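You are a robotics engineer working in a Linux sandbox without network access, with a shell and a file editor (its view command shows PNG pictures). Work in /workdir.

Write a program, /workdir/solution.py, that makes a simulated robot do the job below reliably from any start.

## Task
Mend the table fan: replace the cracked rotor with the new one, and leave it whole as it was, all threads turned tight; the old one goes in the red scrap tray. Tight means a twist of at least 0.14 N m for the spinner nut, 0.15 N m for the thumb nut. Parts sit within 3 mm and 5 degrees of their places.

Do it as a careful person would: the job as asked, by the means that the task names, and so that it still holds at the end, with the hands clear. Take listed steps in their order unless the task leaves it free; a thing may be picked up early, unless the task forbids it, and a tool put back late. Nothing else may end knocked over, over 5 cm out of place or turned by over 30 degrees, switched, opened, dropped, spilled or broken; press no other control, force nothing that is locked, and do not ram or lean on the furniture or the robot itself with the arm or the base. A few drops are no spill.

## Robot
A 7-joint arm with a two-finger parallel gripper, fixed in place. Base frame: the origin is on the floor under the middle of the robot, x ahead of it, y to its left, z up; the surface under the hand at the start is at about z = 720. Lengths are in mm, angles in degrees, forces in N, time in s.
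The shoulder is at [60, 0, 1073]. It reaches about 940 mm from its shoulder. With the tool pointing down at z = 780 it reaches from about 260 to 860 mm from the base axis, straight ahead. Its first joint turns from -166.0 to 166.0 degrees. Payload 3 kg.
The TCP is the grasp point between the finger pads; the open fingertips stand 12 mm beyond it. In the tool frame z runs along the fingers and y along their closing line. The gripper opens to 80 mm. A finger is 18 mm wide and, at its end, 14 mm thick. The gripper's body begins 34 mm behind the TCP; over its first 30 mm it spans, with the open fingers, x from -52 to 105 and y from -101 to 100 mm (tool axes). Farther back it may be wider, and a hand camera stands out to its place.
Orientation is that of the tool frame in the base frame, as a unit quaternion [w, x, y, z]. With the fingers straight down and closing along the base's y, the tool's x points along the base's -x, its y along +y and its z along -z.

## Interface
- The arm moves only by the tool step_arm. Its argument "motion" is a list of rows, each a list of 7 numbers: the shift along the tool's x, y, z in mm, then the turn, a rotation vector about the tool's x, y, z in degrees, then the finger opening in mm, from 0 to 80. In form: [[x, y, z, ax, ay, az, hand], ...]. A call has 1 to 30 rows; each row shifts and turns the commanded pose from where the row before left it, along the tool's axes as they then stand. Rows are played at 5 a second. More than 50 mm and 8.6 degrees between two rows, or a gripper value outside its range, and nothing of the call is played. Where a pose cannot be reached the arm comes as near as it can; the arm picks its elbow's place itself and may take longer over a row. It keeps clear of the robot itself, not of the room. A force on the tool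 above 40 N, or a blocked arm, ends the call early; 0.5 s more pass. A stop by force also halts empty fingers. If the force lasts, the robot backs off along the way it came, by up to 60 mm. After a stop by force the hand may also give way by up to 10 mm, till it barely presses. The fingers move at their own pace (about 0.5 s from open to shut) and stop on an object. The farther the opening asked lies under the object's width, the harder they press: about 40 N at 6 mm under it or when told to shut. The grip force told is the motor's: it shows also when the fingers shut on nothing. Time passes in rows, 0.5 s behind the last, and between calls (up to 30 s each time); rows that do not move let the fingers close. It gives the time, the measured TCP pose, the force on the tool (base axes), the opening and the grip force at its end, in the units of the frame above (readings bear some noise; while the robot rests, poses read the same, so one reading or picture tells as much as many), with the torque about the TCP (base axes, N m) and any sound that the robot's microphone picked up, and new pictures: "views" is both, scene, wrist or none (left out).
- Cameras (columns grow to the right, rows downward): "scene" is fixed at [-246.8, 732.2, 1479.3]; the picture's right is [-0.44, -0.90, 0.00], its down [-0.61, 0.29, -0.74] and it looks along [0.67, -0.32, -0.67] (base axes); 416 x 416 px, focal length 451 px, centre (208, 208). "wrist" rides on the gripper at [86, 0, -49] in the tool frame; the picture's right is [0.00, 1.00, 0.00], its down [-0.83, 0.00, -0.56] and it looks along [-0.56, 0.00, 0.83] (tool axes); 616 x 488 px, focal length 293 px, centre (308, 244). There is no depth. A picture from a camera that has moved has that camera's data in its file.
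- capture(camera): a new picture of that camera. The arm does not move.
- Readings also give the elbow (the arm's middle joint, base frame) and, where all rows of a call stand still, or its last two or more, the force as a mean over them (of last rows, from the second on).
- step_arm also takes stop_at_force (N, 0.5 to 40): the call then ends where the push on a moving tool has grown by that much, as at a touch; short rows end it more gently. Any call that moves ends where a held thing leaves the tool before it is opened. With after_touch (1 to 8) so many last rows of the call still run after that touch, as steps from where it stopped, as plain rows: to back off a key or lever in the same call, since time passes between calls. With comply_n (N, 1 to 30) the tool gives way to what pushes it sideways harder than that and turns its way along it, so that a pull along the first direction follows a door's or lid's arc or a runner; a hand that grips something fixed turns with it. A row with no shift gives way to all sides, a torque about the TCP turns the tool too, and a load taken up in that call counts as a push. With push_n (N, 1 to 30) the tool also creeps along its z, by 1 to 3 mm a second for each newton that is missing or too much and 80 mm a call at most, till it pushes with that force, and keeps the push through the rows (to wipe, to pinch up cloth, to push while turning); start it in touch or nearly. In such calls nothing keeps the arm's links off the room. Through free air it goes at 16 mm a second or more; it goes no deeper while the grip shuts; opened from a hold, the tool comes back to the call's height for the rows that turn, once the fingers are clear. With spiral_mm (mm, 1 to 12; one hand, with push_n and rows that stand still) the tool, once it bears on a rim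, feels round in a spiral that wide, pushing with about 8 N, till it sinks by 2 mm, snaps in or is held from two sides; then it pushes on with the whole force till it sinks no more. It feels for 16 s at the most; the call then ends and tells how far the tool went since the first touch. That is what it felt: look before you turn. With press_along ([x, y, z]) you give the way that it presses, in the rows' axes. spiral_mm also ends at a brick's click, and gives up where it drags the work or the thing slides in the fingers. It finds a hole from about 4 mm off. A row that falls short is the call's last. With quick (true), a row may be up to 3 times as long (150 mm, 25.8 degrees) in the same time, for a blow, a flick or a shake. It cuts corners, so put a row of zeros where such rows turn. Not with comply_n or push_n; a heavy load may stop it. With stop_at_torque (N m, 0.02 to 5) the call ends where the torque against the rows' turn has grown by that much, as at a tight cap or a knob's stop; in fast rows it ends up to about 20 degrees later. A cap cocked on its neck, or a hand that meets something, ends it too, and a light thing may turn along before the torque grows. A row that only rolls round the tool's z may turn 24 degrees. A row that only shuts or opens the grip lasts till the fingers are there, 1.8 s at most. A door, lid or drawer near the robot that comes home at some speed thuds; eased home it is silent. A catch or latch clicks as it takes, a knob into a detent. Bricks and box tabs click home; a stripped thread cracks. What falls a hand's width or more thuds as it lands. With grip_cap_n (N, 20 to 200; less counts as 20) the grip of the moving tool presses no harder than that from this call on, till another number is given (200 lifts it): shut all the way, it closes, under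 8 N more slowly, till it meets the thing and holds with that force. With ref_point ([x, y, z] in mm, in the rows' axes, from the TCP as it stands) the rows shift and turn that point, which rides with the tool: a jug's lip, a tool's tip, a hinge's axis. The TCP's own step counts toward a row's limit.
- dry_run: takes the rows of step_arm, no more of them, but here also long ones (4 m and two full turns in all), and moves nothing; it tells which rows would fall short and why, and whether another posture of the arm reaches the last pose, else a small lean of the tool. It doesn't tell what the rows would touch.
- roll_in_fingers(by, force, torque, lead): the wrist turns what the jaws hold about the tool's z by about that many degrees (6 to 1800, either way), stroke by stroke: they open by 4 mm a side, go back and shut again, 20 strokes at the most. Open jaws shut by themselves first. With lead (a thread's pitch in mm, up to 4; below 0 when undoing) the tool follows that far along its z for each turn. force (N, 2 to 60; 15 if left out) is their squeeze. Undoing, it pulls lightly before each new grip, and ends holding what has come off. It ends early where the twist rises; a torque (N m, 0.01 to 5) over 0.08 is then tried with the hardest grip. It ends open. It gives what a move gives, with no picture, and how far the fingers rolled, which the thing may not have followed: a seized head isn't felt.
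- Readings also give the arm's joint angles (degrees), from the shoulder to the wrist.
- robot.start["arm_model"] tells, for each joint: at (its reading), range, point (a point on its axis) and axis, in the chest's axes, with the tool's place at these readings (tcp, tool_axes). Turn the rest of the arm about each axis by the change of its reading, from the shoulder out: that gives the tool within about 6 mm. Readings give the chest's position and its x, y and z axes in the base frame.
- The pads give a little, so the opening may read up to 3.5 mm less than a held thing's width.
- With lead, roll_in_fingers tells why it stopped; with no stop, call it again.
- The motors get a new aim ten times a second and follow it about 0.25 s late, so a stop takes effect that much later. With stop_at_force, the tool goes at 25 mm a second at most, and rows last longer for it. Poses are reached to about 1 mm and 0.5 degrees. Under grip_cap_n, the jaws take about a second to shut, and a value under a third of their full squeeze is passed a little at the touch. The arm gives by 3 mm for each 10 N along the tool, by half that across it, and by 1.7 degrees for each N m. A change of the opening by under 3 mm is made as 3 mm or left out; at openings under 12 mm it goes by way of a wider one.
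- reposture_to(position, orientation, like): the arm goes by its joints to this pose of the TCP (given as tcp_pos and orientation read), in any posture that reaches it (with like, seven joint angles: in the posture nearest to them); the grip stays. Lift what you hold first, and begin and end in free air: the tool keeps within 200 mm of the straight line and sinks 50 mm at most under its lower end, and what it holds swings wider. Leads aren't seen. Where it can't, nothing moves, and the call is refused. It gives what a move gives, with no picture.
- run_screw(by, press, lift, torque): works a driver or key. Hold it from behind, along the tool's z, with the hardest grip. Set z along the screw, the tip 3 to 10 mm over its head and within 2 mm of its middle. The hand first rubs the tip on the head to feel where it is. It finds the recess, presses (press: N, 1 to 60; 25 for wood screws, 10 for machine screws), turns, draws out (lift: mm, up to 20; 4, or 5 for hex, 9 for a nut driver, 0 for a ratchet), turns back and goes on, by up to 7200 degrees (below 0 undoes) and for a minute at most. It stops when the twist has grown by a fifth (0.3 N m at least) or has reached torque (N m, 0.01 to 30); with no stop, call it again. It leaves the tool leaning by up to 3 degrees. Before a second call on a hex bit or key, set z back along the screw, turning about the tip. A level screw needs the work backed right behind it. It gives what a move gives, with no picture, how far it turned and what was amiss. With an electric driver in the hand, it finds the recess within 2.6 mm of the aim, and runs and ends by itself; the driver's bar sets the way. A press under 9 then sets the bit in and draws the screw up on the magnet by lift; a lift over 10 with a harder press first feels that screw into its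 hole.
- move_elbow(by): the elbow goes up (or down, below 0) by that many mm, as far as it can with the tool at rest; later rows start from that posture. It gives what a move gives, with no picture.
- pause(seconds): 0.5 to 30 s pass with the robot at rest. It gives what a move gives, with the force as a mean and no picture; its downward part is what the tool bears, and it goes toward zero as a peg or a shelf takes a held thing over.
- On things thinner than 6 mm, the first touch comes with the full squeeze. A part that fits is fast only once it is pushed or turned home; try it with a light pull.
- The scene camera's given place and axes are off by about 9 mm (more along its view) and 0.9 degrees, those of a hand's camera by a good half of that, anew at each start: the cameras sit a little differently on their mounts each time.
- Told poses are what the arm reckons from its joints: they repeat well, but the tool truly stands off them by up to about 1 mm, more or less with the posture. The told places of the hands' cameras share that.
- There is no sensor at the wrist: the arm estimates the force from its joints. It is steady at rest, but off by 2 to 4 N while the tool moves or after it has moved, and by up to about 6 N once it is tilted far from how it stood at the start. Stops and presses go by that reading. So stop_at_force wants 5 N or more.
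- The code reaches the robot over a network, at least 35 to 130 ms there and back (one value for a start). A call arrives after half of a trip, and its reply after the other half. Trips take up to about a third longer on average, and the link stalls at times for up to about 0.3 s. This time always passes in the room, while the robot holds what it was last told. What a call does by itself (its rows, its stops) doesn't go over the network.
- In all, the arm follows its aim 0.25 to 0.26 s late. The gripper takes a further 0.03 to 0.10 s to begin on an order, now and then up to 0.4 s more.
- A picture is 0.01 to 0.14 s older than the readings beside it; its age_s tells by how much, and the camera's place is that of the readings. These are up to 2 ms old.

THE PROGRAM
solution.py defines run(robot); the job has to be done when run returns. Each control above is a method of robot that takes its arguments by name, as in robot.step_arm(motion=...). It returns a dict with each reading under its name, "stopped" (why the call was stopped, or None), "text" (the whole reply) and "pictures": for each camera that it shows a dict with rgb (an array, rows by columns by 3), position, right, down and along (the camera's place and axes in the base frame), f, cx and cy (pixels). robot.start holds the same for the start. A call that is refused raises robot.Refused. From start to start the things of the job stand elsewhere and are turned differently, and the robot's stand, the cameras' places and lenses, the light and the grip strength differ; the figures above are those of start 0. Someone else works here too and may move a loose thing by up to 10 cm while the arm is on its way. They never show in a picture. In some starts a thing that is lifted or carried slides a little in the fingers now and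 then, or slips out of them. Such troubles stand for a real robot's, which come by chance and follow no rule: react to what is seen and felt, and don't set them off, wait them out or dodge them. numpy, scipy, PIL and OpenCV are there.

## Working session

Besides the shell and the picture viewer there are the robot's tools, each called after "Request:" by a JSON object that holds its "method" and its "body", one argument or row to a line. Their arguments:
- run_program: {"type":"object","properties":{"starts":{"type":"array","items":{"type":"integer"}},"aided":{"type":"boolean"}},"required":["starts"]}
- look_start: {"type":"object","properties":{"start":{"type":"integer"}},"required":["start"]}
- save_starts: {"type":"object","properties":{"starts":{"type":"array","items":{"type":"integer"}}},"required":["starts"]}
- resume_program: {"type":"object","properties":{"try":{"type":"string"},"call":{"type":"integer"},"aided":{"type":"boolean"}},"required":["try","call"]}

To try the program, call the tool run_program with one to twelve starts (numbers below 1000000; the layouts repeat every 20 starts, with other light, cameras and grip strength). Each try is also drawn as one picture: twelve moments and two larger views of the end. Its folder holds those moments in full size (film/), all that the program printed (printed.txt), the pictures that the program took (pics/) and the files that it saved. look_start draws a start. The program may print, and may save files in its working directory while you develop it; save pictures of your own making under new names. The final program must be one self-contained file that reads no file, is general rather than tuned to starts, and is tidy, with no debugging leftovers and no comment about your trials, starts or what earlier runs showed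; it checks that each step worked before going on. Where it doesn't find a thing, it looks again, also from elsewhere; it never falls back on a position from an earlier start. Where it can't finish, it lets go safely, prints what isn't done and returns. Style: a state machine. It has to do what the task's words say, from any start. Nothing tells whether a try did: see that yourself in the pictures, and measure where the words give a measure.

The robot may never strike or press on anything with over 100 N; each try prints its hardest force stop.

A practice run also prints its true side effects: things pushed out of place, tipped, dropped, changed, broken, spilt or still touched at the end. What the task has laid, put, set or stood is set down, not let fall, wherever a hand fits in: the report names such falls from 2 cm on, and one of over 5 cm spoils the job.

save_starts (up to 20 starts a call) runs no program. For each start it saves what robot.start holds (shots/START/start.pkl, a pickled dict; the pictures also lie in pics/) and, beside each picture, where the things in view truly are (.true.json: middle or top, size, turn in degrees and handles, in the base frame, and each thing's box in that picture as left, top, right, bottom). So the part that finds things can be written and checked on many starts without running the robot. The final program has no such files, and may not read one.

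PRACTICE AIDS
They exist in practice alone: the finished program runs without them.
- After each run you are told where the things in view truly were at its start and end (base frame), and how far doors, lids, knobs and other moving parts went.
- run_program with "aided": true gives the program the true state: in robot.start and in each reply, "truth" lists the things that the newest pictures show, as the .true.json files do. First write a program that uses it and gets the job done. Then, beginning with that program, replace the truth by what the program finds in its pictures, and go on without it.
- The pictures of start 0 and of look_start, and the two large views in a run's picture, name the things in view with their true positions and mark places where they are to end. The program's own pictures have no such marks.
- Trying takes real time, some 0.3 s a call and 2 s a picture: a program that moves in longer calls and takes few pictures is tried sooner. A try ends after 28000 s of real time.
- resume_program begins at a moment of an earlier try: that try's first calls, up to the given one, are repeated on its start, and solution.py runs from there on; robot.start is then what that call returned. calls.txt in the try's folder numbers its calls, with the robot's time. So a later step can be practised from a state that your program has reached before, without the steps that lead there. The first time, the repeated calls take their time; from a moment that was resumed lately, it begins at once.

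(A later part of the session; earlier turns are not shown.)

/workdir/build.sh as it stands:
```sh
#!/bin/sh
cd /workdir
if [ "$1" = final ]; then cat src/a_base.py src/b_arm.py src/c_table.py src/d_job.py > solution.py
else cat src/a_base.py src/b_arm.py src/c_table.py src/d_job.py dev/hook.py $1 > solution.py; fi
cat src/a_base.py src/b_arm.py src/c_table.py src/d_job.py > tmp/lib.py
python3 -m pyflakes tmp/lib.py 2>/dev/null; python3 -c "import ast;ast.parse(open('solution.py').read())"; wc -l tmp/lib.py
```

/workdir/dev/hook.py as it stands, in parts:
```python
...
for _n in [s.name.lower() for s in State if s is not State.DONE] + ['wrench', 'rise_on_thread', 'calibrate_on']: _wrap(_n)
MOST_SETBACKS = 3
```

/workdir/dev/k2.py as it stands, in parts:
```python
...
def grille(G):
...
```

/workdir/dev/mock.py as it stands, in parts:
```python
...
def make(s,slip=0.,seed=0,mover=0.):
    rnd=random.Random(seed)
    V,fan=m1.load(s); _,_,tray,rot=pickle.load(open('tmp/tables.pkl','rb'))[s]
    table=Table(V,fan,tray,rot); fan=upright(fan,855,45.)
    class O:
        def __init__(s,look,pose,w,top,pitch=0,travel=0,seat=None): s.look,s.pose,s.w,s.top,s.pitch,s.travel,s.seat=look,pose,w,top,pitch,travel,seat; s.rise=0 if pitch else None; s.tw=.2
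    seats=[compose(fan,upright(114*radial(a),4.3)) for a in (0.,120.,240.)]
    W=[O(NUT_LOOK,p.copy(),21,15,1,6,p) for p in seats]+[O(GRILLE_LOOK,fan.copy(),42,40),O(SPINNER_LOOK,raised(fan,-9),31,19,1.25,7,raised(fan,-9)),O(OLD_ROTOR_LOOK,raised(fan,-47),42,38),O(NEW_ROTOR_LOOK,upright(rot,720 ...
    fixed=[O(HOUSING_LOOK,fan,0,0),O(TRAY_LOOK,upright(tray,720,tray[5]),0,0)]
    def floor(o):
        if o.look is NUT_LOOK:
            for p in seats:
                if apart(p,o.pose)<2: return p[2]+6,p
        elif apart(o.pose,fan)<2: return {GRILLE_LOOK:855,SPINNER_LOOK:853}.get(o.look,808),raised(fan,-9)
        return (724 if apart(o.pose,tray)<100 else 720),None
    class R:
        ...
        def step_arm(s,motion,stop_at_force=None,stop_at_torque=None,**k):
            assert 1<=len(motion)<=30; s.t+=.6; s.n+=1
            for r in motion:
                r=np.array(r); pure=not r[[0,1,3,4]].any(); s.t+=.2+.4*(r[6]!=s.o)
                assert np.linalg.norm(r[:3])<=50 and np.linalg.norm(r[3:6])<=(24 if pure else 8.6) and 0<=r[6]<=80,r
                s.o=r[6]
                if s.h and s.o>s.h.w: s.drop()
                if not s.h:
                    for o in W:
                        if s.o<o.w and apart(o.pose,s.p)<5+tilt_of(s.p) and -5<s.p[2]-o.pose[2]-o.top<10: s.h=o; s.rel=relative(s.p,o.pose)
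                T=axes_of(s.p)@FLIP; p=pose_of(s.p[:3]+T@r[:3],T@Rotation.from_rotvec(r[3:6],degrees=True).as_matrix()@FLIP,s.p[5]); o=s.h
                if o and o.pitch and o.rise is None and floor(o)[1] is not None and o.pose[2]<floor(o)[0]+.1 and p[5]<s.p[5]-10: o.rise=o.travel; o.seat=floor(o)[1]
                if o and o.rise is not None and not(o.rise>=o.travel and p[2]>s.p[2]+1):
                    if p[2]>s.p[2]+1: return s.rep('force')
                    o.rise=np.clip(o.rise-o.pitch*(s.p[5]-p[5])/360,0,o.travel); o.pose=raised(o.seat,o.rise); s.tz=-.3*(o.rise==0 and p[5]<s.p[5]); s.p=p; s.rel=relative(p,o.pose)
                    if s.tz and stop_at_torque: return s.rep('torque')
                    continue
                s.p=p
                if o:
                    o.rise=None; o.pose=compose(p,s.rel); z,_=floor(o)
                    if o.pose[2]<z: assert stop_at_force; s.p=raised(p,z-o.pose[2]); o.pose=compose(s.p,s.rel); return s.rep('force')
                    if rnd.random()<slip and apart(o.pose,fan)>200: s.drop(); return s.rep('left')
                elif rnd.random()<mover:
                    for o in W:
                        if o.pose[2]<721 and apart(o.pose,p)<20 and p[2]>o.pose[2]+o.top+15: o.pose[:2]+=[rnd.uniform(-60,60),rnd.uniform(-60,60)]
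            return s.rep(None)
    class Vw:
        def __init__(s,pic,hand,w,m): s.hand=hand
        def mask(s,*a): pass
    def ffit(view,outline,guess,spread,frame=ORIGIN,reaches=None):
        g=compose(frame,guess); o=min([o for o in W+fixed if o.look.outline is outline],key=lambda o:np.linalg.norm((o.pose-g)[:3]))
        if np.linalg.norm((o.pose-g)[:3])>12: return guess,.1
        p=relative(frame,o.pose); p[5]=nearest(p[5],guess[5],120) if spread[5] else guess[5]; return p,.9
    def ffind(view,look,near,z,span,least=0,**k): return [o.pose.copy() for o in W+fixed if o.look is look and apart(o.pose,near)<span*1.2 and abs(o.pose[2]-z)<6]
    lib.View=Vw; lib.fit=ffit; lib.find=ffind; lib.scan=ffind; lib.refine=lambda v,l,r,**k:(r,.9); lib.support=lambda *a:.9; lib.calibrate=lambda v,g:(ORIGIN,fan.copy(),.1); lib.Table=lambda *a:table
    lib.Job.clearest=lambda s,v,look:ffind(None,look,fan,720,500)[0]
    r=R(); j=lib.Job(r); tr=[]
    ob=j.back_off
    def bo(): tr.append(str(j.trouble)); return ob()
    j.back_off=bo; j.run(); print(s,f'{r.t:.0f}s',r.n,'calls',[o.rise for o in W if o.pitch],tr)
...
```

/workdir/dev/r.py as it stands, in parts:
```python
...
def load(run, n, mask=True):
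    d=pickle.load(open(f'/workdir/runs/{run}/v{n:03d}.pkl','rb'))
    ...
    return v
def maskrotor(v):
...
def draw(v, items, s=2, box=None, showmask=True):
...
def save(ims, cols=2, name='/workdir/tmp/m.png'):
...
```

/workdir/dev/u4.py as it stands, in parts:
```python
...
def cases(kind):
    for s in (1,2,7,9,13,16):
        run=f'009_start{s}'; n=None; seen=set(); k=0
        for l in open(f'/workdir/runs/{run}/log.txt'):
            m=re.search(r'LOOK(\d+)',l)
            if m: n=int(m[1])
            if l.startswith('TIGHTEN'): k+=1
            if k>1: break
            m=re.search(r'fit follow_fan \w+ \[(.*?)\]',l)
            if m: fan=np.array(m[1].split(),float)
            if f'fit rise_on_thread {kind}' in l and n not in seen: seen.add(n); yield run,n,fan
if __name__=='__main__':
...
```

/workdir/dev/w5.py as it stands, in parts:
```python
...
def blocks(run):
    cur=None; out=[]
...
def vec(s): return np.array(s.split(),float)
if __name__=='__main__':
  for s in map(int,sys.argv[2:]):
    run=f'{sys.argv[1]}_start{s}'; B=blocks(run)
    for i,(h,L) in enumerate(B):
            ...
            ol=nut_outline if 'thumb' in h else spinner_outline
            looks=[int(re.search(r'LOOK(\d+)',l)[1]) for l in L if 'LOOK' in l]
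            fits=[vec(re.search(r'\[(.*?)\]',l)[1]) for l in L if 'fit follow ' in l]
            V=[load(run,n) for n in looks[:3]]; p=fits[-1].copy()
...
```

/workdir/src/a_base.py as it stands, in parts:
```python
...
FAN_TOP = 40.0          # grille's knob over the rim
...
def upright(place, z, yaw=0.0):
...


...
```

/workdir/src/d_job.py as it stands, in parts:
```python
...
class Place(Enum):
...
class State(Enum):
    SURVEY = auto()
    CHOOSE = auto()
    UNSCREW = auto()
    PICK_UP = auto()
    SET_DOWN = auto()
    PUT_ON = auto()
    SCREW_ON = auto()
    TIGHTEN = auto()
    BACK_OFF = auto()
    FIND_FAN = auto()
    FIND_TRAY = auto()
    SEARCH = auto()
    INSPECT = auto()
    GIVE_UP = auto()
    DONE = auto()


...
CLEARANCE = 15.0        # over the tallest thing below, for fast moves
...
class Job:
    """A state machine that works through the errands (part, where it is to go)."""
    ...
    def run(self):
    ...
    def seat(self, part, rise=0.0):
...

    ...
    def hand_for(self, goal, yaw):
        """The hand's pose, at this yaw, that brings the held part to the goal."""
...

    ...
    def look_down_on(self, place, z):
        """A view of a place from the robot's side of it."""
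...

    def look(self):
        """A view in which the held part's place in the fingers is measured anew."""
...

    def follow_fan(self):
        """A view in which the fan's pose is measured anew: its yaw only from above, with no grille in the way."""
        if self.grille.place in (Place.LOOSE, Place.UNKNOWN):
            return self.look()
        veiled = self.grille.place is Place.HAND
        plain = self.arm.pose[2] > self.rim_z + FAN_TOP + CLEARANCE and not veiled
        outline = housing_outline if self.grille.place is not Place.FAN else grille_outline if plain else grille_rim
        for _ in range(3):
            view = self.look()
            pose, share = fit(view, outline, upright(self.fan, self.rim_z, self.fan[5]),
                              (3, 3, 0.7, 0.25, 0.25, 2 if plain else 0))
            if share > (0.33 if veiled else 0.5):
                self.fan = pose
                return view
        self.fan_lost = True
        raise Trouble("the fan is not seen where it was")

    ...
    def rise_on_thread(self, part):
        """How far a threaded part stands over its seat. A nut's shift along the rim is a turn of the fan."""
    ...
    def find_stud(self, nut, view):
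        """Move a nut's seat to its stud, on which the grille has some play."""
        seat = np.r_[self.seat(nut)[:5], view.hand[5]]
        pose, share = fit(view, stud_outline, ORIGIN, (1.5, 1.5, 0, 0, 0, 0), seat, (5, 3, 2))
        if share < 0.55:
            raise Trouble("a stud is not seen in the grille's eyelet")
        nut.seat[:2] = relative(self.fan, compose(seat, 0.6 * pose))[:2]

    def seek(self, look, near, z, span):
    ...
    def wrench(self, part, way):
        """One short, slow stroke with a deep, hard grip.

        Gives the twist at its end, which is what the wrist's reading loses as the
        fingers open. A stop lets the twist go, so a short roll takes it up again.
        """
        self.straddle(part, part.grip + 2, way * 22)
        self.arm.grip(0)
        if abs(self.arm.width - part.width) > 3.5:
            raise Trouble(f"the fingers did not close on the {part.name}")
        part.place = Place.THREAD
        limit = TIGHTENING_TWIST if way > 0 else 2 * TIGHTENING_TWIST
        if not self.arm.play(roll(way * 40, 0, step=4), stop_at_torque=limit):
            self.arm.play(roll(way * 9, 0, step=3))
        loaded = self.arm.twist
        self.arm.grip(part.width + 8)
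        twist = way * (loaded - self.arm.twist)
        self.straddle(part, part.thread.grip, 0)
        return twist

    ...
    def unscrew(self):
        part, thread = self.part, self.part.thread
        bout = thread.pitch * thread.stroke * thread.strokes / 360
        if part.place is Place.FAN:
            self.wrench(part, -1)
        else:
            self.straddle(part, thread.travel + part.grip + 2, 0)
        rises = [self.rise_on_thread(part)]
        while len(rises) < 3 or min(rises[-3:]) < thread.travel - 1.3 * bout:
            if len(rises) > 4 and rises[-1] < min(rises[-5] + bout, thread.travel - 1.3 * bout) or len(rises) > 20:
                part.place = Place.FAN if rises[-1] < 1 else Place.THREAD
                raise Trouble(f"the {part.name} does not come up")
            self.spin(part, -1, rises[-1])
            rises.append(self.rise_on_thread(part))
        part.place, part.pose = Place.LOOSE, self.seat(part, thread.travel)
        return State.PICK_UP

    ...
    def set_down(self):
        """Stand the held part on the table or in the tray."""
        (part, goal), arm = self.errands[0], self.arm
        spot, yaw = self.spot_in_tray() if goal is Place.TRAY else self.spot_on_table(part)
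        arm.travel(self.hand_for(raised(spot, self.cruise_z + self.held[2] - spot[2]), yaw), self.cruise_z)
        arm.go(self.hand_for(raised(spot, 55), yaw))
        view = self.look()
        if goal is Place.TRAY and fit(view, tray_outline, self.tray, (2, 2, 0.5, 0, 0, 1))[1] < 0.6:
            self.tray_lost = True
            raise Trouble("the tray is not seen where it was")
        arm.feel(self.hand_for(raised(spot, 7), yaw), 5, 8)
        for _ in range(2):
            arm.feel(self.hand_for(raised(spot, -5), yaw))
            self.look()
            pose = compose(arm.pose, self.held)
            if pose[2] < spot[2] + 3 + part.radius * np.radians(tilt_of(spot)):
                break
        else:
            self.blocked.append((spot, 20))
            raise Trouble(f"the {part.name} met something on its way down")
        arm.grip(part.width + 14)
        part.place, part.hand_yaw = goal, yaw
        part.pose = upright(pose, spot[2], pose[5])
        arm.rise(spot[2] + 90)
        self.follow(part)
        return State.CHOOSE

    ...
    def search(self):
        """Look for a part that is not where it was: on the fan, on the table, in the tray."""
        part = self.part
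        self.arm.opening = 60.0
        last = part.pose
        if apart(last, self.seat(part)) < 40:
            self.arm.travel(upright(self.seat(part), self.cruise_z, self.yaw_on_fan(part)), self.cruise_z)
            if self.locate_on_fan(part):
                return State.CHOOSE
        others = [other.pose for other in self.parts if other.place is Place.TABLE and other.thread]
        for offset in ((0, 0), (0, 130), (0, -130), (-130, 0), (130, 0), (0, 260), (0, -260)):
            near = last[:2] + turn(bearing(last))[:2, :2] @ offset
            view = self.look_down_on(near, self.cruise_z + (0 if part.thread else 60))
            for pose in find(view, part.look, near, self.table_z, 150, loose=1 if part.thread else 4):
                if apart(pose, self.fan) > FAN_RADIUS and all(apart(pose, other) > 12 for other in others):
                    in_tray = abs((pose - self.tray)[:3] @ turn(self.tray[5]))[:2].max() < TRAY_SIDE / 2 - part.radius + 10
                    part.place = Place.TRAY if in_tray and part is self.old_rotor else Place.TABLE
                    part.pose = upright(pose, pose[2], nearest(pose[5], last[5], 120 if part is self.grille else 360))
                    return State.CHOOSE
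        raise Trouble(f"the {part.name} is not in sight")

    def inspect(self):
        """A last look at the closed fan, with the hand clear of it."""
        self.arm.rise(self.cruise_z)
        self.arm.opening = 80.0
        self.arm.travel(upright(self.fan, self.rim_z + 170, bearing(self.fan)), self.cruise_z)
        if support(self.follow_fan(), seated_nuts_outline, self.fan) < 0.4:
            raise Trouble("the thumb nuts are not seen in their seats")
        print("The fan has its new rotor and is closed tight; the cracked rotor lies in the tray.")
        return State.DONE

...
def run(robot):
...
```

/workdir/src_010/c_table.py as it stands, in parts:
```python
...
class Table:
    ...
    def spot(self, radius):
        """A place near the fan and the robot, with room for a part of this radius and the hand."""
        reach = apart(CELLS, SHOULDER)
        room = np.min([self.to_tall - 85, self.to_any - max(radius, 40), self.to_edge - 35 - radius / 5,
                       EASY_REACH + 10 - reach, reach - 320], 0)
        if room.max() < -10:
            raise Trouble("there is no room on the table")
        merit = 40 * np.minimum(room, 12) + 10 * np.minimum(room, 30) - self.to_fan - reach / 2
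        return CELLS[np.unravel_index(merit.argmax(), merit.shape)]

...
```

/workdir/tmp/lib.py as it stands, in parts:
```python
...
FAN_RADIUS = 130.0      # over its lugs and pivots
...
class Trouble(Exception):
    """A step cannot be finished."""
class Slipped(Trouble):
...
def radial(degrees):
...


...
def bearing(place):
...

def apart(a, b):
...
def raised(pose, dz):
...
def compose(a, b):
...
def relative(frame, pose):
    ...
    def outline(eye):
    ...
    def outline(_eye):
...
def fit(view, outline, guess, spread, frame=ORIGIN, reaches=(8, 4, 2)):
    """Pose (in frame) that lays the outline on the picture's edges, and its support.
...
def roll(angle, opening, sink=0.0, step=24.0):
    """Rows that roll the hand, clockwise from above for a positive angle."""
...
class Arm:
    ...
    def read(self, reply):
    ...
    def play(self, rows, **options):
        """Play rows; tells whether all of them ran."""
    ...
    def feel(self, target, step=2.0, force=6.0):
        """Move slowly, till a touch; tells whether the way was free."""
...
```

```bash
cd /workdir; cat > dev/sub.py <<'E'
def sub(path, pairs):
    s=open(path).read()
    for a,b in pairs:
        assert s.count(a)==1,(s.count(a),a)
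        s=s.replace(a,b)
    open(path,'w').write(s)
E
python3 - <<'E'
import sys; sys.path.insert(0,'dev')
from sub import sub
sub('src/d_job.py',[
('''        if share < 0.55:
            raise Trouble("a stud is not seen in the grille's eyelet")
        nut.seat[:2] = relative(self.fan, compose(seat, 0.6 * pose))[:2]
''','''        if share > 0.6:
            nut.seat[:2] = relative(self.fan, compose(seat, 0.6 * pose))[:2]
'''),
('''        if not self.arm.play(roll(way * 40, 0, step=4), stop_at_torque=limit):
''','''        self.arm.play(roll(way * 40, 0, step=4), stop_at_torque=limit)
        if "torque" in (self.arm.stopped or ""):
'''),
('''arm.feel(self.hand_for(raised(spot, -5), yaw))''','''arm.feel(self.hand_for(raised(spot, -5), yaw), 1.5)'''),
('''        others = [other.pose for other in self.parts if other.place is Place.TABLE and other.thread]
''',''),
('''                if apart(pose, self.fan) > FAN_RADIUS and all(apart(pose, other) > 12 for other in others):
''','''                if self.truly_there(part, pose):
'''),
('''    def inspect(self):
''','''    def truly_there(self, part, pose):
        """Whether a find is no other part, and keeps its place when it is seen from aside."""
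        others = [other.pose for other in self.parts if other.place is Place.TABLE and other.thread]
        if apart(pose, self.fan) < FAN_RADIUS or any(apart(pose, other) < 12 for other in others):
            return False
        for aside in (60, -60):
            view = self.look_down_on(pose[:3] + aside * radial(bearing(pose) + 90), self.cruise_z)
            seen, share = fit(view, part.look.outline, pose, (1, 1, 0.5, 0, 0, 0))
            if share < 0.6 or apart(seen, pose) > 3:
                return False
        return True

    def inspect(self):
'''),
])
E
./build.sh; cd dev; cat > x1.py <<'E'
from w5 import *
import lib
from multiprocessing import Pool
def replay(run):
    class A: carried_width=None; rise=lambda s,z:None
    old=lib.Arm; lib.Arm=lambda r:A(); J=Job(None); lib.Arm=old
    out=[]; sup={}
    _fit=lib.fit
    def f2(view,outline,g,spread,*a,**k):
        r=_fit(view,outline,g,spread,*a,**k)
        if sys._getframe(1).f_code.co_name=='follow_fan': sup.setdefault(outline.__name__+str(spread[5])+J.grille.place.name,[]).append(r[1])
        return r
    lib.fit=f2
    for h,L in blocks(run):
        st=h.split()[0]; txt='\n'.join(L)
        if st=='SURVEY':
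            J.fan=vec(re.findall(r'\[(.*?)\]',[l for l in L if '= mount' in l][0])[1]); J.rim_z=J.fan[2]; continue
        if st not in('UNSCREW','SCREW_ON','TIGHTEN','PUT_ON'): continue
        new=[];oldr=[]
        for i,l in enumerate(L):
            m=re.search(r'LOOK(\d+)',l)
            if not m: continue
            nxt=[]
            for k in L[i+1:]:
                if k.startswith('  #'): break
                nxt.append(k)
            nx=' '.join(nxt)
            if 'follow_fan' not in nx: continue
            v=load(run,int(m[1])); J.look=lambda:v; J.arm.pose=v.hand
            if 'rotor' in h: maskrotor(v)
            J.grille.place=Place.FAN if 'follow_fan grille' in nx else Place.HAND if 'grille' in h else Place.TABLE
            part=J.spinner if 'spinner' in h else min(J.nuts,key=lambda p:apart(J.seat(p),v.hand))
            try:
                if 'fit rise_on' in nx:
                    new.append(round(J.rise_on_thread(part),1)); m=re.search(r'= rise_on_thread (\S+)',nx); oldr.append(round(float(m[1]),1) if m else None)
                elif st=='PUT_ON' and 'thumb' in h:
                    if i<3: J.follow_fan(); s0=part.seat.copy(); J.find_stud(part,v); new.append((part.seat-s0)[:2].round(1))
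                else: J.follow_fan()
            except Trouble as e: new.append(str(e)[4:12])
        if new: out.append(f"{run[9:]} {h.split()[0][:5]} {h.split()[3][0]} {' '.join(map(str,new))}"+(f"   | {' '.join(map(str,oldr))}" if st=='TIGHTEN' else ''))
    out.append(str({k:(round(min(a),2),round(np.median(a),2)) for k,a in sup.items()}))
    lib.fit=_fit
    return out
if __name__=='__main__':
    with Pool(4) as p:
        for o in p.map(replay,[f'{sys.argv[1]}_start{s}' for s in sys.argv[2:]]): print('\n'.join(o))
E
nproc; time OMP_NUM_THREADS=1 python3 x1.py 010 0 4 10 15 18 19 6 8 | sed 's/np.float64//g'
```

```text
1436 tmp/lib.py
2
0 UNSCR t 0.1 0.9 1.7 2.5 3.2 4.0 4.6 5.4 6.3 6.0
0 UNSCR t 0.3 1.1 1.7 2.5 3.4 4.1 4.8 5.5 6.2 6.3
0 UNSCR t 0.0 0.9 1.5 2.3 3.0 3.8 4.5 5.2 5.8
0 UNSCR s 0.2 1.1 1.8 2.6 3.4 4.3 5.1 5.9 6.7 7.4 7.5
0 SCREW s 6.6 5.8 4.9 4.2 3.4 2.7 1.8 1.0 0.1
0 TIGHT s 0.1 0.1 0.1 0.1   | 0.1 0.1 0.1 0.1
0 PUT_O t [-0.20 -0.10]
0 SCREW t 5.4 4.6 4.0 3.3 2.5 1.8 1.2 0.5 0.4
0 TIGHT t 0.3 0.3 0.3   | 0.6 0.6 0.6
0 PUT_O t [0.10 0.70]
0 SCREW t 5.4 4.5 3.9 3.1 2.3 1.5 0.8 0.1
0 TIGHT t 0.2 0.1 0.2   | 0.7 0.8 0.8
0 PUT_O t [-0.10  0.50]
0 SCREW t 5.3 4.5 3.6 3.0 2.2 1.5 0.7 0.1 -0.2
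0 TIGHT t -0.1 -0.0 -0.1   | 0.1 0.1 0.1
{'grille_outline2FAN': ((0.69), (0.92)), 'grille_rim0FAN': ((0.56), (0.91)), 'housing_outline2TABLE': ((0.87), (0.99)), 'housing_outline0TABLE': ((0.67), (0.81)), 'housing_outline0HAND': ((0.51), (0.51))}
4 UNSCR t -0.0 0.9 1.4 2.2 2.9 3.7 4.5 5.3 6.0 6.0
4 UNSCR t fan is n 1.1 1.7 2.4 3.2 3.9 4.8 5.5 6.0 6.4
4 UNSCR t 0.0 0.8 1.7 2.4 3.1 3.7 4.6 5.3 5.9 5.8
4 UNSCR s -0.1 0.8 1.6 2.3 3.1 spinner  spinner 
4 UNSCR s 3.9 spinner  spinner 
4 UNSCR s 4.7 5.6 6.4 7.2 7.2
4 SCREW s 6.5 5.7 4.9 4.1 4.0 3.2 2.5 1.6 1.5 0.7 0.1
4 TIGHT s -0.2 -0.1 -0.2   | -0.2 -0.1 -0.1
4 PUT_O t [-0.40 -0.20]
4 SCREW t 5.3 4.6 3.6 3.3 2.6 1.8 1.5 0.5 -0.1 -0.5
4 TIGHT t -0.5 -0.4 -0.4 -0.5   | -0.2 -0.1 -0.1 -0.1
4 PUT_O t [-0.20 -0.20]
4 SCREW t 5.1 4.3 3.6 3.4 2.7 2.1 1.2 1.2 0.5 -0.2
4 TIGHT t fan is n fan is n fan is n -0.1   | -0.1
4 PUT_O t [-0.40 -0.30]
4 SCREW t 5.3 4.5 3.6 2.9 2.2 1.5 0.6 0.4
4 TIGHT t 0.3 0.2 0.1 -0.0 -0.1 0.0 -0.0   | 0.3 0.2 0.0 -0.1 -0.1 -0.0 -0.0
{'grille_outline2FAN': ((0.75), (0.87)), 'grille_rim0FAN': ((0.25), (0.85)), 'housing_outline2TABLE': ((0.9), (0.99)), 'housing_outline0TABLE': ((0.81), (0.9)), 'housing_outline0HAND': ((0.53), (0.55))}
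10 UNSCR t 0.1 0.8 1.7 2.3 3.2 3.9 4.7 5.4 6.2 6.0
10 UNSCR t 0.4 1.1 1.8 2.5 3.3 4.0 4.7 5.6 6.3 6.3
10 UNSCR t 0.0 1.0 1.7 2.4 3.0 3.8 4.5 5.3 6.0 5.9
10 UNSCR s -0.0 0.8 1.6 2.4 3.2 4.1 4.9 5.7 6.5 7.3 7.4
10 SCREW s 6.5 5.8 5.0 4.2 3.4 2.6 1.7 1.0 0.1
10 TIGHT s -0.0 -0.1 -0.1 -0.1   | -0.0 -0.1 -0.1 -0.1
10 PUT_O t [-0.20  0.00]
10 SCREW t 5.2 4.4 3.6 2.8 2.2 1.3 0.6 0.3
10 TIGHT t 0.1 0.0 -0.1 -0.2 -0.2 -0.2 -0.2   | 0.4 0.3 0.2 0.1 0.1 0.2 0.1
10 PUT_O t [-0.20  0.00]
10 SCREW t 5.4 5.2
{'grille_outline2FAN': ((0.78), (0.88)), 'grille_rim0FAN': ((0.65), (0.93)), 'housing_outline2TABLE': ((0.9), (1.0)), 'housing_outline0TABLE': ((0.85), (0.9)), 'housing_outline0HAND': ((0.59), (0.6))}
15 UNSCR t -0.0 0.9 1.4 2.3 3.0 3.7 4.5 5.2 5.9 5.8
15 UNSCR t fan is n 1.1 1.9 2.6 3.3 4.1 4.8 5.7 6.2 6.1
15 UNSCR t fan is n 0.6 1.4 2.0 2.7 3.4 4.1 4.7 5.6 5.5
15 UNSCR s -0.1 0.8 1.6 2.3 3.2 4.0 4.8 5.6 6.4 7.2 7.1
15 SCREW s 6.4 5.7 4.9 4.1 3.3 2.4 1.6 0.9 1.0
15 TIGHT s 0.6 0.5 0.3 0.3 0.2 0.1 -0.1   | 0.7 0.6 0.3 0.3 0.3 0.2 -0.1
15 PUT_O t [ 0.00 -0.00]
15 SCREW t 5.4 5.0 4.5 3.9 3.0 2.4 1.5 0.8 -0.9
15 TIGHT t -0.7 -0.7 -0.7   | -0.5 -0.5 -0.5
15 PUT_O t [ 0.20 -0.30]
15 SCREW t 5.3 5.1 4.4 3.7 2.9 2.1 1.6 0.9 -0.0
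15 TIGHT t fan is n fan is n fan is n   | 
15 PUT_O t [ 0.10 -0.50]
15 SCREW t 5.3 5.1 5.1 4.4 3.7 3.0 2.3 1.4 0.7 -0.0
15 TIGHT t fan is n -0.1 fan is n   | 0.3
{'grille_outline2FAN': ((0.79), (0.91)), 'grille_rim0FAN': ((0.35), (0.79)), 'housing_outline2TABLE': ((0.87), (1.0)), 'housing_outline0TABLE': ((0.86), (0.9)), 'housing_outline0HAND': ((0.62), (0.63))}
18 UNSCR t -0.2 0.4 1.1 1.9 2.6 3.5 4.2 5.0 5.4 5.6
18 UNSCR t fan is n fan is n fan is n
18 UNSCR t fan is n fan is n fan is n
18 UNSCR t fan is n fan is n fan is n
18 UNSCR t fan is n fan is n fan is n
{'grille_outline2FAN': ((0.78), (0.79)), 'grille_rim0FAN': ((0.2), (0.35))}
19 UNSCR t -0.0 0.8 1.6 2.4 3.1 3.9 4.6 5.3 5.8 5.7
19 UNSCR t 0.2 1.1 1.7 2.4 3.3 4.0 4.8 5.4 6.1 6.4
19 UNSCR t fan is n 0.7 1.5 2.2 3.2 3.7 4.4 5.3 5.8 5.7
19 UNSCR s 0.2 1.0 1.8 2.6 3.4 4.2 5.0 5.9 6.7 7.5
19 UNSCR s 7.3 7.5 7.6
19 SCREW s 6.7 6.5 5.8 5.0 4.1 4.0 3.1 3.0 2.2 2.1 1.3 1.3 0.4 0.1
19 TIGHT s 0.1 0.0 0.0   | 0.1 0.0 -0.0
19 PUT_O t [ 0.20 -0.10]
19 SCREW t 5.6 4.7 4.0 3.2 2.7 2.1 1.9 1.3 0.6 0.3
19 TIGHT t 0.2 0.2 0.3   | 0.4 0.4 0.4
19 PUT_O t [-0.20  0.60]
19 SCREW t 5.4 4.6 3.7 3.1 2.3 1.5 0.9 0.6
19 TIGHT t 0.2 0.2 0.0 -0.0 0.0 0.1 0.0   | 0.9 0.7 0.6 0.6 0.6 0.6 0.6
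19 PUT_O t [-0.20  0.20]
19 SCREW t 5.3 4.6 3.8 3.6 fan is n 2.6 2.2 2.0 fan is n 1.2 0.4 fan is n
19 TIGHT t fan is n fan is n fan is n   | 
{'grille_outline2FAN': ((0.7), (0.92)), 'grille_rim0FAN': ((0.19), (0.77)), 'housing_outline2TABLE': ((0.88), (0.99)), 'housing_outline0TABLE': ((0.65), (0.79)), 'housing_outline0HAND': ((0.56), (0.65))}
6 UNSCR t -0.0 0.7 1.4 2.2 2.8 3.6 4.3 5.2 5.9 5.6
6 UNSCR t 0.3 1.1 1.8 2.5 3.3 4.0 4.7 5.5 6.0 6.2
6 UNSCR t -0.1 0.5 1.1 1.9 2.6 3.3 3.9 4.8 5.4 5.2
6 UNSCR s 0.0 0.7 1.5 2.4 3.1 3.9 4.7 5.6 6.4 7.3 7.2
6 SCREW s 6.6 5.8 4.9 4.2 3.6 3.0 2.3 1.8 0.9 0.1
6 TIGHT s 0.0 -0.1 -0.1   | 0.0 -0.0 -0.0
6 PUT_O t [-0.00 -0.40]
6 SCREW t 5.0 4.2 3.3 2.6 1.8 1.7 0.8 0.1 0.0
6 TIGHT t -0.1 -0.2 -0.3 -0.2   | 0.0 -0.1 -0.2 -0.2
6 PUT_O t [-0.20 -0.20]
6 SCREW t 5.4 4.4 3.8 3.2 2.3 1.6 0.9 0.0
6 TIGHT t -0.0 -0.1 -0.1 -0.0   | -0.0 -0.1 -0.1 -0.1
6 PUT_O t [-0.30 -0.40]
6 SCREW t 5.0 4.7 3.9 3.3 3.4 2.6 2.6 1.7 1.0 0.1
6 TIGHT t 0.1 -0.0 -0.1 -0.2 -0.2 -0.2 -0.2   | 0.2 0.1 -0.0 -0.1 -0.1 -0.1 -0.1
{'grille_outline2FAN': ((0.74), (0.9)), 'grille_rim0FAN': ((0.72), (0.88)), 'housing_outline2TABLE': ((0.87), (1.0)), 'housing_outline0TABLE': ((0.85), (0.92)), 'housing_outline0HAND': ((0.5), (0.52))}
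8 UNSCR t -0.1 0.6 1.3 2.1 2.8 3.5 4.3 5.1 5.7 5.9
8 UNSCR t 0.3 fan is n fan is n fan is n fan is n fan is n 4.7 5.4 6.2 fan is n
8 UNSCR t -0.2 0.6 1.5 2.0 2.7 3.5 4.1 5.0 5.3 5.3
8 UNSCR s 0.2 0.9 1.8 2.5 3.4 4.2 5.0 5.8 6.6 7.4 7.6
8 SCREW s 6.6 5.7 5.0 4.2 3.4 2.8 1.9 1.1 0.5 0.3
8 TIGHT s 0.0 0.0 0.1   | 0.1 0.1 0.1
8 PUT_O t fan is n
8 SCREW t fan is n fan is n fan is n
8 SCREW t thumb nu thumb nu
{'grille_outline2FAN': ((0.29), (0.82)), 'grille_rim0FAN': ((0.46), (0.51)), 'housing_outline2TABLE': ((0.9), (1.0)), 'housing_outline0TABLE': ((0.88), (0.92)), 'housing_outline0HAND': ((0.4), (0.54))}
real	1m10.342s
user	2m15.767s
sys	0m1.057s
```

```bash
cd /workdir/dev; cat > x2.py <<'E'
from w5 import *
ims=[]
for run,st,k,j in (('010_start18','UNSCREW',1,1),('010_start4','UNSCREW',1,1),('010_start19','TIGHTEN',3,0),('010_start8','UNSCREW',1,3)):
    L=[L for h,L in blocks(run) if h.startswith(st)][k]; txt='\n'.join(L)
    n=int(re.findall(r'LOOK(\d+)',txt)[j]); v=load(run,n); f=v.d['fan']
    p,q=fit(v,grille_rim,f,(3,3,.7,.25,.25,0)); print(run,n,f,p,q,v.hand)
    ims.append(draw(v,[(grille_rim,p)],s=1))
save(ims,2)
E
python3 x2.py
```

```text
010_start18 29 [377.27 406.95 855.69   0.02  -0.07  45.36] [377.59 406.15 855.71   0.02  -0.10  45.36] 0.4 [408.00 297.70 883.20  -0.05  -0.25 105.60]
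010_start4 28 [447.92 478.05 855.44   0.06  -0.03  45.05] [450.17 476.80 855.33   0.06  -0.04  45.05] 0.5 [477.70 369.00 882.30   0.16   0.02 104.95]
010_start19 222 [346.41 440.08 855.19  -0.00  -0.02  48.96] [346.56 441.07 855.18   0.01  -0.02  48.96] 0.2692307692307692 [420.60 526.00 882.00  -0.05   0.10  49.03]
010_start8 30 [447.22 475.92 855.39  -0.00  -0.01  46.49] [446.83 476.07 855.24   0.01   0.05  46.49] 0.46938775510204084 [479.60 367.60 883.10  -0.34  -0.32  58.41]
```

View /workdir/tmp/m.png

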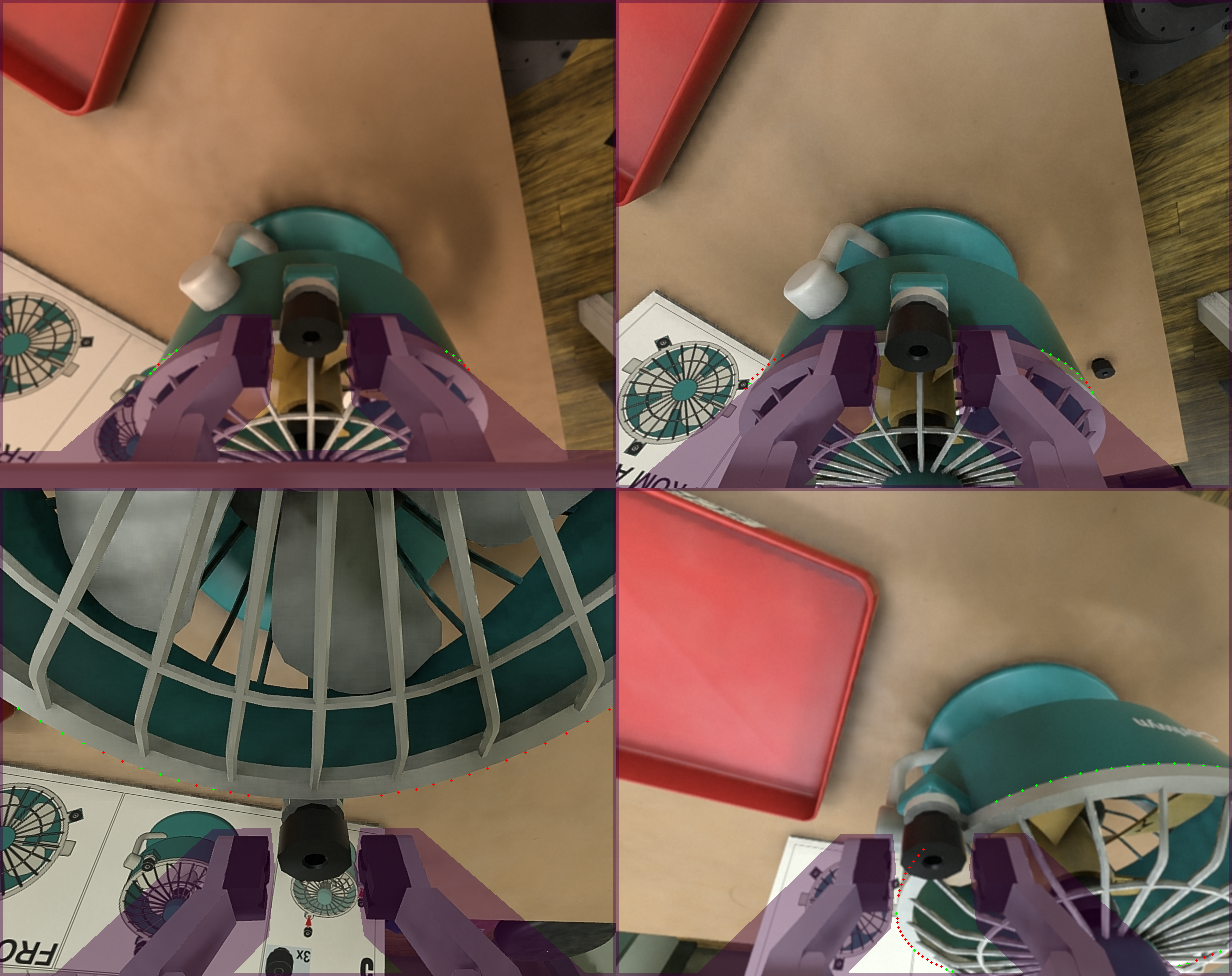

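```bash
cd /workdir; python3 - <<'E'
import sys; sys.path.insert(0,'dev')
from sub import sub
sub('src/d_job.py',[
('''        """A view in which the fan's pose is measured anew: its yaw only from above, with no grille in the way."""
''','''        """A view in which the fan's pose is measured anew. An open fan shows its yaw only from well above."""
'''),
('''        veiled = self.grille.place is Place.HAND
        plain = self.arm.pose[2] > self.rim_z + FAN_TOP + CLEARANCE and not veiled
        outline = housing_outline if self.grille.place is not Place.FAN else grille_outline if plain else grille_rim
''','''        closed, veiled = self.grille.place is Place.FAN, self.grille.place is Place.HAND
        above = self.arm.pose[2] > self.rim_z + FAN_TOP + CLEARANCE
        spread = (3, 3, 0.7, 0.25, 0.25, 2 if closed or (above and not veiled) else 0)
'''),
('''            pose, share = fit(view, outline, upright(self.fan, self.rim_z, self.fan[5]),
                              (3, 3, 0.7, 0.25, 0.25, 2 if plain else 0))
''','''            pose, share = fit(view, grille_outline if closed else housing_outline,
                              upright(self.fan, self.rim_z, self.fan[5]), spread)
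'''),
])
E
./build.sh; cd dev; time OMP_NUM_THREADS=1 python3 x1.py 010 4 10 15 18 19 8 3 16| sed 's/np.float64//g' | grep -v " s "
```

```text
1436 tmp/lib.py
4 UNSCR t 0.1 0.9 1.4 2.2 3.0 3.8 4.6 5.4 6.0 6.0
4 UNSCR t 0.2 1.2 1.8 2.5 3.3 4.0 4.7 5.4 6.1 6.5
4 UNSCR t 0.1 1.0 1.7 2.5 3.3 3.9 4.7 5.3 5.9 5.9
4 PUT_O t [-0.40 -0.20]
4 SCREW t 5.4 4.7 3.7 3.3 2.7 1.9 1.4 0.6 -0.1 -0.4
4 TIGHT t -0.5 -0.4 -0.3 -0.4   | -0.2 -0.1 -0.1 -0.1
4 PUT_O t [-0.20 -0.20]
4 SCREW t 5.1 4.3 3.6 3.4 2.7 2.1 1.3 1.3 0.6 -0.3
4 TIGHT t -0.4 -0.3 -0.1 -0.1   | -0.4 -0.3 -0.1 -0.1
4 PUT_O t [-0.40 -0.30]
4 SCREW t 5.3 4.5 3.7 3.0 2.2 1.5 0.6 0.5
4 TIGHT t 0.4 0.3 0.1 0.0 -0.0 0.0 0.0   | 0.3 0.2 0.0 -0.1 -0.1 -0.0 -0.0
{'grille_outline2FAN': ((0.68), (0.85)), 'housing_outline2TABLE': ((0.9), (0.99)), 'housing_outline0TABLE': ((0.81), (0.9)), 'housing_outline0HAND': ((0.53), (0.55))}
10 UNSCR t 0.1 0.8 1.7 2.3 3.2 3.9 4.7 5.4 6.2 6.1
10 UNSCR t 0.4 1.1 1.8 2.6 3.3 4.1 4.8 5.6 6.3 6.4
10 UNSCR t 0.1 1.0 1.8 2.5 3.1 3.8 4.5 5.3 6.1 6.0
10 PUT_O t [-0.20  0.00]
10 SCREW t 5.3 4.4 3.6 2.8 2.2 1.4 0.6 0.3
10 TIGHT t 0.2 0.0 -0.0 -0.1 -0.1 -0.1 -0.2   | 0.4 0.3 0.2 0.1 0.1 0.2 0.1
10 PUT_O t [-0.20  0.00]
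10 SCREW t 5.4 5.4
{'grille_outline2FAN': ((0.64), (0.89)), 'housing_outline2TABLE': ((0.9), (1.0)), 'housing_outline0TABLE': ((0.85), (0.9)), 'housing_outline0HAND': ((0.59), (0.6))}
15 UNSCR t 0.0 0.8 1.5 2.3 3.0 3.7 4.5 5.2 5.9 5.8
15 UNSCR t 0.1 1.1 1.8 2.5 3.3 4.0 4.8 5.6 6.2 6.2
15 UNSCR t -0.0 0.7 1.5 2.1 2.8 3.5 4.2 4.8 5.7 5.7
15 PUT_O t [ 0.00 -0.00]
15 SCREW t 5.4 5.0 4.6 3.8 3.0 2.3 1.5 0.7 -0.8
15 TIGHT t -0.7 -0.7 -0.7   | -0.5 -0.5 -0.5
15 PUT_O t [ 0.20 -0.30]
15 SCREW t 5.4 5.1 4.4 3.6 2.9 2.1 1.6 0.9 -0.0
15 TIGHT t -0.1 -0.0 -0.1   | 0.0 0.1 -0.0
15 PUT_O t [ 0.10 -0.50]
15 SCREW t 5.3 5.2 5.1 4.5 3.7 2.9 2.3 1.4 0.7 0.0
15 TIGHT t -0.0 0.0 0.0   | 0.2 0.3 0.3
{'grille_outline2FAN': ((0.67), (0.89)), 'housing_outline2TABLE': ((0.87), (1.0)), 'housing_outline0TABLE': ((0.86), (0.9)), 'housing_outline0HAND': ((0.62), (0.63))}
18 UNSCR t -0.1 0.5 1.2 2.1 2.7 3.6 4.4 5.1 5.5 5.7
{'grille_outline2FAN': ((0.78), (0.89))}
19 UNSCR t 0.1 0.9 1.7 2.4 3.2 3.9 4.7 5.3 5.9 5.8
19 UNSCR t 0.3 1.1 1.8 2.4 3.3 4.0 4.8 5.5 6.2 6.5
19 UNSCR t 0.2 0.8 1.6 2.3 3.2 3.8 4.4 5.3 5.8 5.8
19 PUT_O t [ 0.20 -0.10]
19 SCREW t 5.6 4.7 4.0 3.3 2.8 2.1 1.9 1.3 0.6 0.4
19 TIGHT t 0.3 0.3 0.3   | 0.4 0.4 0.4
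19 PUT_O t [-0.20  0.60]
19 SCREW t 5.3 4.7 3.8 3.1 2.4 1.6 1.0 0.6
19 TIGHT t 0.4 0.3 0.2 0.2 0.2 0.2 0.2   | 0.9 0.7 0.6 0.6 0.6 0.6 0.6
19 PUT_O t [-0.20  0.20]
19 SCREW t 5.4 4.6 3.8 3.6 3.3 2.5 2.3 2.1 2.0 1.2 0.5 0.1
19 TIGHT t 0.2 0.1 0.1   | 0.3 0.2 0.2
{'grille_outline2FAN': ((0.63), (0.84)), 'housing_outline2TABLE': ((0.88), (0.99)), 'housing_outline0TABLE': ((0.65), (0.79)), 'housing_outline0HAND': ((0.56), (0.65))}
8 UNSCR t -0.1 0.7 1.4 2.2 2.8 3.6 4.3 5.2 5.8 5.9
8 UNSCR t 0.3 0.9 1.7 2.5 3.2 3.9 4.6 5.4 6.2 5.9
8 UNSCR t -0.1 0.6 1.4 2.1 2.8 3.5 4.2 5.0 5.4 5.4
8 PUT_O t fan is n
8 SCREW t fan is n fan is n fan is n
8 SCREW t thumb nu thumb nu
{'grille_outline2FAN': ((0.29), (0.88)), 'housing_outline2TABLE': ((0.9), (1.0)), 'housing_outline0TABLE': ((0.88), (0.92)), 'housing_outline0HAND': ((0.4), (0.54))}
3 UNSCR t 0.1 0.9 1.6 2.3 3.1 3.8 4.6 5.3 5.9 5.9
3 UNSCR t 0.3 1.1 1.9 2.6 3.3 4.1 4.9 5.5 6.2 6.4
3 UNSCR t 0.0 0.7 1.3 1.8 2.7 3.2 3.9 4.7 5.4 5.6
3 PUT_O t [-0.20  0.00]
3 SCREW t 5.3 4.6 3.8 3.0 1.9 1.0 0.7 0.1
3 TIGHT t 0.1 0.0 0.1   | 0.3 0.3 0.3
3 PUT_O t [0.20 0.70]
3 SCREW t 5.5 4.8 3.8 3.1 2.4 1.8 1.1 0.3 0.3
3 TIGHT t 0.2 -0.0 0.2   | 0.9 0.6 0.8
3 PUT_O t [0.30 0.30]
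3 SCREW t 5.4 4.7 4.0 3.2 2.3 1.6 0.9 0.2
3 TIGHT t 0.1 0.1 0.1   | 0.5 0.5 0.5
{'grille_outline2FAN': ((0.64), (0.86)), 'housing_outline2TABLE': ((0.88), (1.0)), 'housing_outline0TABLE': ((0.85), (0.89)), 'housing_outline0HAND': ((0.65), (0.66))}
16 UNSCR t 0.1 0.9 1.6 2.3 3.0 3.7 4.4 5.2 5.8 6.2
16 UNSCR t 0.4 1.0 1.7 2.6 3.2 4.0 4.8 5.5 6.3 6.5
16 UNSCR t 0.0 0.9 1.6 2.3 3.1 3.9 4.7 5.4 6.0
16 PUT_O t [0.30 0.30]
16 SCREW t 5.5 4.8 4.0 3.1 2.4 1.7 1.0 0.2
16 TIGHT t 0.2 0.2 0.2 0.2 0.2 0.2   | 0.5 0.5 0.5 0.5 0.5 0.5
16 PUT_O t [-0.10  0.60]
16 SCREW t 5.3 4.5 3.9 3.2 2.3 1.7 0.9 0.5
16 TIGHT t 0.5 0.3 0.2 0.2 0.4   | 1.0 0.9 0.7 0.7 0.9
16 PUT_O t [-0.10  0.20]
16 SCREW t 5.3 4.4 3.8 3.1 2.1 1.4 0.8 -0.0
16 TIGHT t 0.0 0.0 0.0   | 0.1 0.1 0.1
{'grille_outline2FAN': ((0.69), (0.91)), 'housing_outline2TABLE': ((0.9), (1.0)), 'housing_outline0TABLE': ((0.89), (0.93)), 'housing_outline0HAND': ((0.56), (0.58))}
real	1m25.592s
user	2m41.611s
sys	0m1.098s
```

```bash
cd /workdir; python3 - <<'E'
import sys; sys.path.insert(0,'dev')
from sub import sub
sub('src/d_job.py',[
('''        part, thread = self.part, self.part.thread
        bout = thread.pitch * thread.stroke * thread.strokes / 360
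        if part.place is Place.FAN:
''','''        """Undo a part till it rises no more."""
        part, thread = self.part, self.part.thread
        if part.place is Place.FAN:
'''),
('''        while len(rises) < 3 or min(rises[-3:]) < thread.travel - 1.3 * bout:
            if len(rises) > 4 and rises[-1] < min(rises[-5] + bout, thread.travel - 1.3 * bout) or len(rises) > 20:
''','''        while len(rises) < 2 or not thread.travel - 1.5 < rises[-1] < rises[-2] + 0.3:
            if len(rises) > 4 and rises[-1] < rises[-5] + 0.8:
'''),
])
sub('dev/mock.py',[
("        g=compose(frame,guess);","        if outline is stud_outline: return guess,.9\n        g=compose(frame,guess);"),
("lib.View=Vw;","lib.View=Vw; lib.triangulate=lambda v,o,g:g;"),
("s.tz=-.3*","s.tz=.3*"),
("6,p) for p in seats]","6,p) for p in seats]"),
("compose(fan,upright(114*radial(a),4.3))","compose(fan,upright(114*radial(a),4.5))"),
("1.25,7,raised","1.25,7.4,raised"),("SPINNER_LOOK:853}","SPINNER_LOOK:853.4}"),
])
E
./build.sh; time python3 dev/mock.py 2>&1 | cut -c1-400
```

```text
1436 tmp/lib.py
The fan has its new rotor and is closed tight; the cracked rotor lies in the tray.
2 1127s 531 calls [np.float64(0.0), np.float64(0.0), np.float64(0.0), np.float64(0.0)] []
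The fan has its new rotor and is closed tight; the cracked rotor lies in the tray.
16 1117s 531 calls [np.float64(0.0), np.float64(0.0), np.float64(0.0), np.float64(0.0)] []
The fan has its new rotor and is closed tight; the cracked rotor lies in the tray.
8 1126s 531 calls [np.float64(0.0), np.float64(0.0), np.float64(0.0), np.float64(0.0)] []
The fan has its new rotor and is closed tight; the cracked rotor lies in the tray.
1 1123s 531 calls [np.float64(0.0), np.float64(0.0), np.float64(0.0), np.float64(0.0)] []
The fan has its new rotor and is closed tight; the cracked rotor lies in the tray.
3 1421s 774 calls [np.float64(0.0), np.float64(0.0), np.float64(0.0), np.float64(0.0)] ['the part has slipped out of the fingers', 'the thumb nut is not seen where it was', 'the part has slipped out of the fingers', 'the part has slipped out of the fingers', 'the new rotor is not seen where it was', 'the new rotor is not seen where it was', 'the new rotor is not seen where it was', 'the new rotor 
Stopped, because the thumb nut is not in sight. Not done:
- the thumb nut is still to go to the fan
- the thumb nut is still to go to the fan
- the thumb nut is still to go to the fan
3 964s 532 calls [None, None, None, np.float64(0.0)] ['the part has slipped out of the fingers', 'the part has slipped out of the fingers', 'the grille is not seen where it was', 'the part has slipped out of the fingers', 'the part has slipped out of the fingers', 'the part has slipped out of the fingers', 'the grille is not seen where it was', 'the grille is not seen where it was', 'the grille is
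Stopped, because the thumb nut is not in sight. Not done:
- the thumb nut is still to go to the fan
- the thumb nut is still to go to the fan
3 1094s 596 calls [None, np.float64(0.0), None, np.float64(0.0)] ['the part has slipped out of the fingers', 'the part has slipped out of the fingers', 'the part has slipped out of the fingers', 'the part has slipped out of the fingers', 'the new rotor is not seen where it was', 'the spinner nut is not seen where it was', 'the spinner nut is not seen where it was', 'the spinner nut is not seen whe
The fan has its new rotor and is closed tight; the cracked rotor lies in the tray.
3 1439s 777 calls [np.float64(0.0), np.float64(0.0), np.float64(0.0), np.float64(0.0)] ['the part has slipped out of the fingers', 'the part has slipped out of the fingers', 'the thumb nut is not seen where it was', 'the part has slipped out of the fingers', 'the spinner nut is not seen where it was', 'the spinner nut is not seen where it was', 'the spinner nut is not seen where it was', 'the spin
real	0m22.129s
user	0m21.536s
sys	0m0.913s
```

```bash
cd /workdir; python3 - <<'E'
import sys; sys.path.insert(0,'dev')
from sub import sub
sub('src/c_table.py',[
('''        merit = 40 * np.minimum(room, 12) + 10 * np.minimum(room, 30) - self.to_fan - reach / 2
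''','''        merit = (40 * np.minimum(room, 12) + 10 * np.minimum(room, 30) + 3 * np.minimum(self.to_tall, 150)
                 - self.to_fan - reach / 2)
'''),
])
E
sed -i 's/^MOST_SETBACKS = 3/MOST_SETBACKS = 4/' dev/hook.py
./build.sh; python3 - <<'E'
import sys; sys.path.insert(0,'dev'); sys.path.insert(0,'tmp')
import importlib, mock
for s in (1,2,7,9,12,13,14,17,18): mock.make(s)
E
```

```text
1437 tmp/lib.py
The fan has its new rotor and is closed tight; the cracked rotor lies in the tray.
1 1121s 531 calls [np.float64(0.0), np.float64(0.0), np.float64(0.0), np.float64(0.0)] []
The fan has its new rotor and is closed tight; the cracked rotor lies in the tray.
2 1127s 531 calls [np.float64(0.0), np.float64(0.0), np.float64(0.0), np.float64(0.0)] []
Traceback (most recent call last):
  File "<stdin>", line 3, in <module>
  File "/workdir/dev/mock.py", line 6, in make
    V,fan=m1.load(s); _,_,tray,rot=pickle.load(open('tmp/tables.pkl','rb'))[s]
          ~~~~~~~^^^
  File "/workdir/dev/m1.py", line 7, in load
    V,m,f,e=pickle.load(open(f'runs/008_start{s}/survey.pkl','rb'))
                        ~~~~^^^^^^^^^^^^^^^^^^^^^^^^^^^^^^^^^^^^^^
FileNotFoundError: [Errno 2] No such file or directory: 'runs/008_start7/survey.pkl'
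```

```bash
cd /workdir; python3 - <<'E' 2>&1 | grep -v "^The fan" | cut -c1-60
import sys; sys.path.insert(0,'dev'); sys.path.insert(0,'tmp')
import mock
for s in (0,3,4,6,8,11,12,16,18,19): mock.make(s)
E
```

```text
0 1118s 531 calls [np.float64(0.0), np.float64(0.0), np.floa
3 1114s 531 calls [np.float64(0.0), np.float64(0.0), np.floa
4 1113s 531 calls [np.float64(0.0), np.float64(0.0), np.floa
6 1124s 531 calls [np.float64(0.0), np.float64(0.0), np.floa
8 1123s 531 calls [np.float64(0.0), np.float64(0.0), np.floa
11 1114s 531 calls [np.float64(0.0), np.float64(0.0), np.flo
12 1115s 531 calls [np.float64(0.0), np.float64(0.0), np.flo
16 1114s 531 calls [np.float64(0.0), np.float64(0.0), np.flo
18 1117s 531 calls [np.float64(0.0), np.float64(0.0), np.flo
19 1113s 531 calls [np.float64(0.0), np.float64(0.0), np.flo
```

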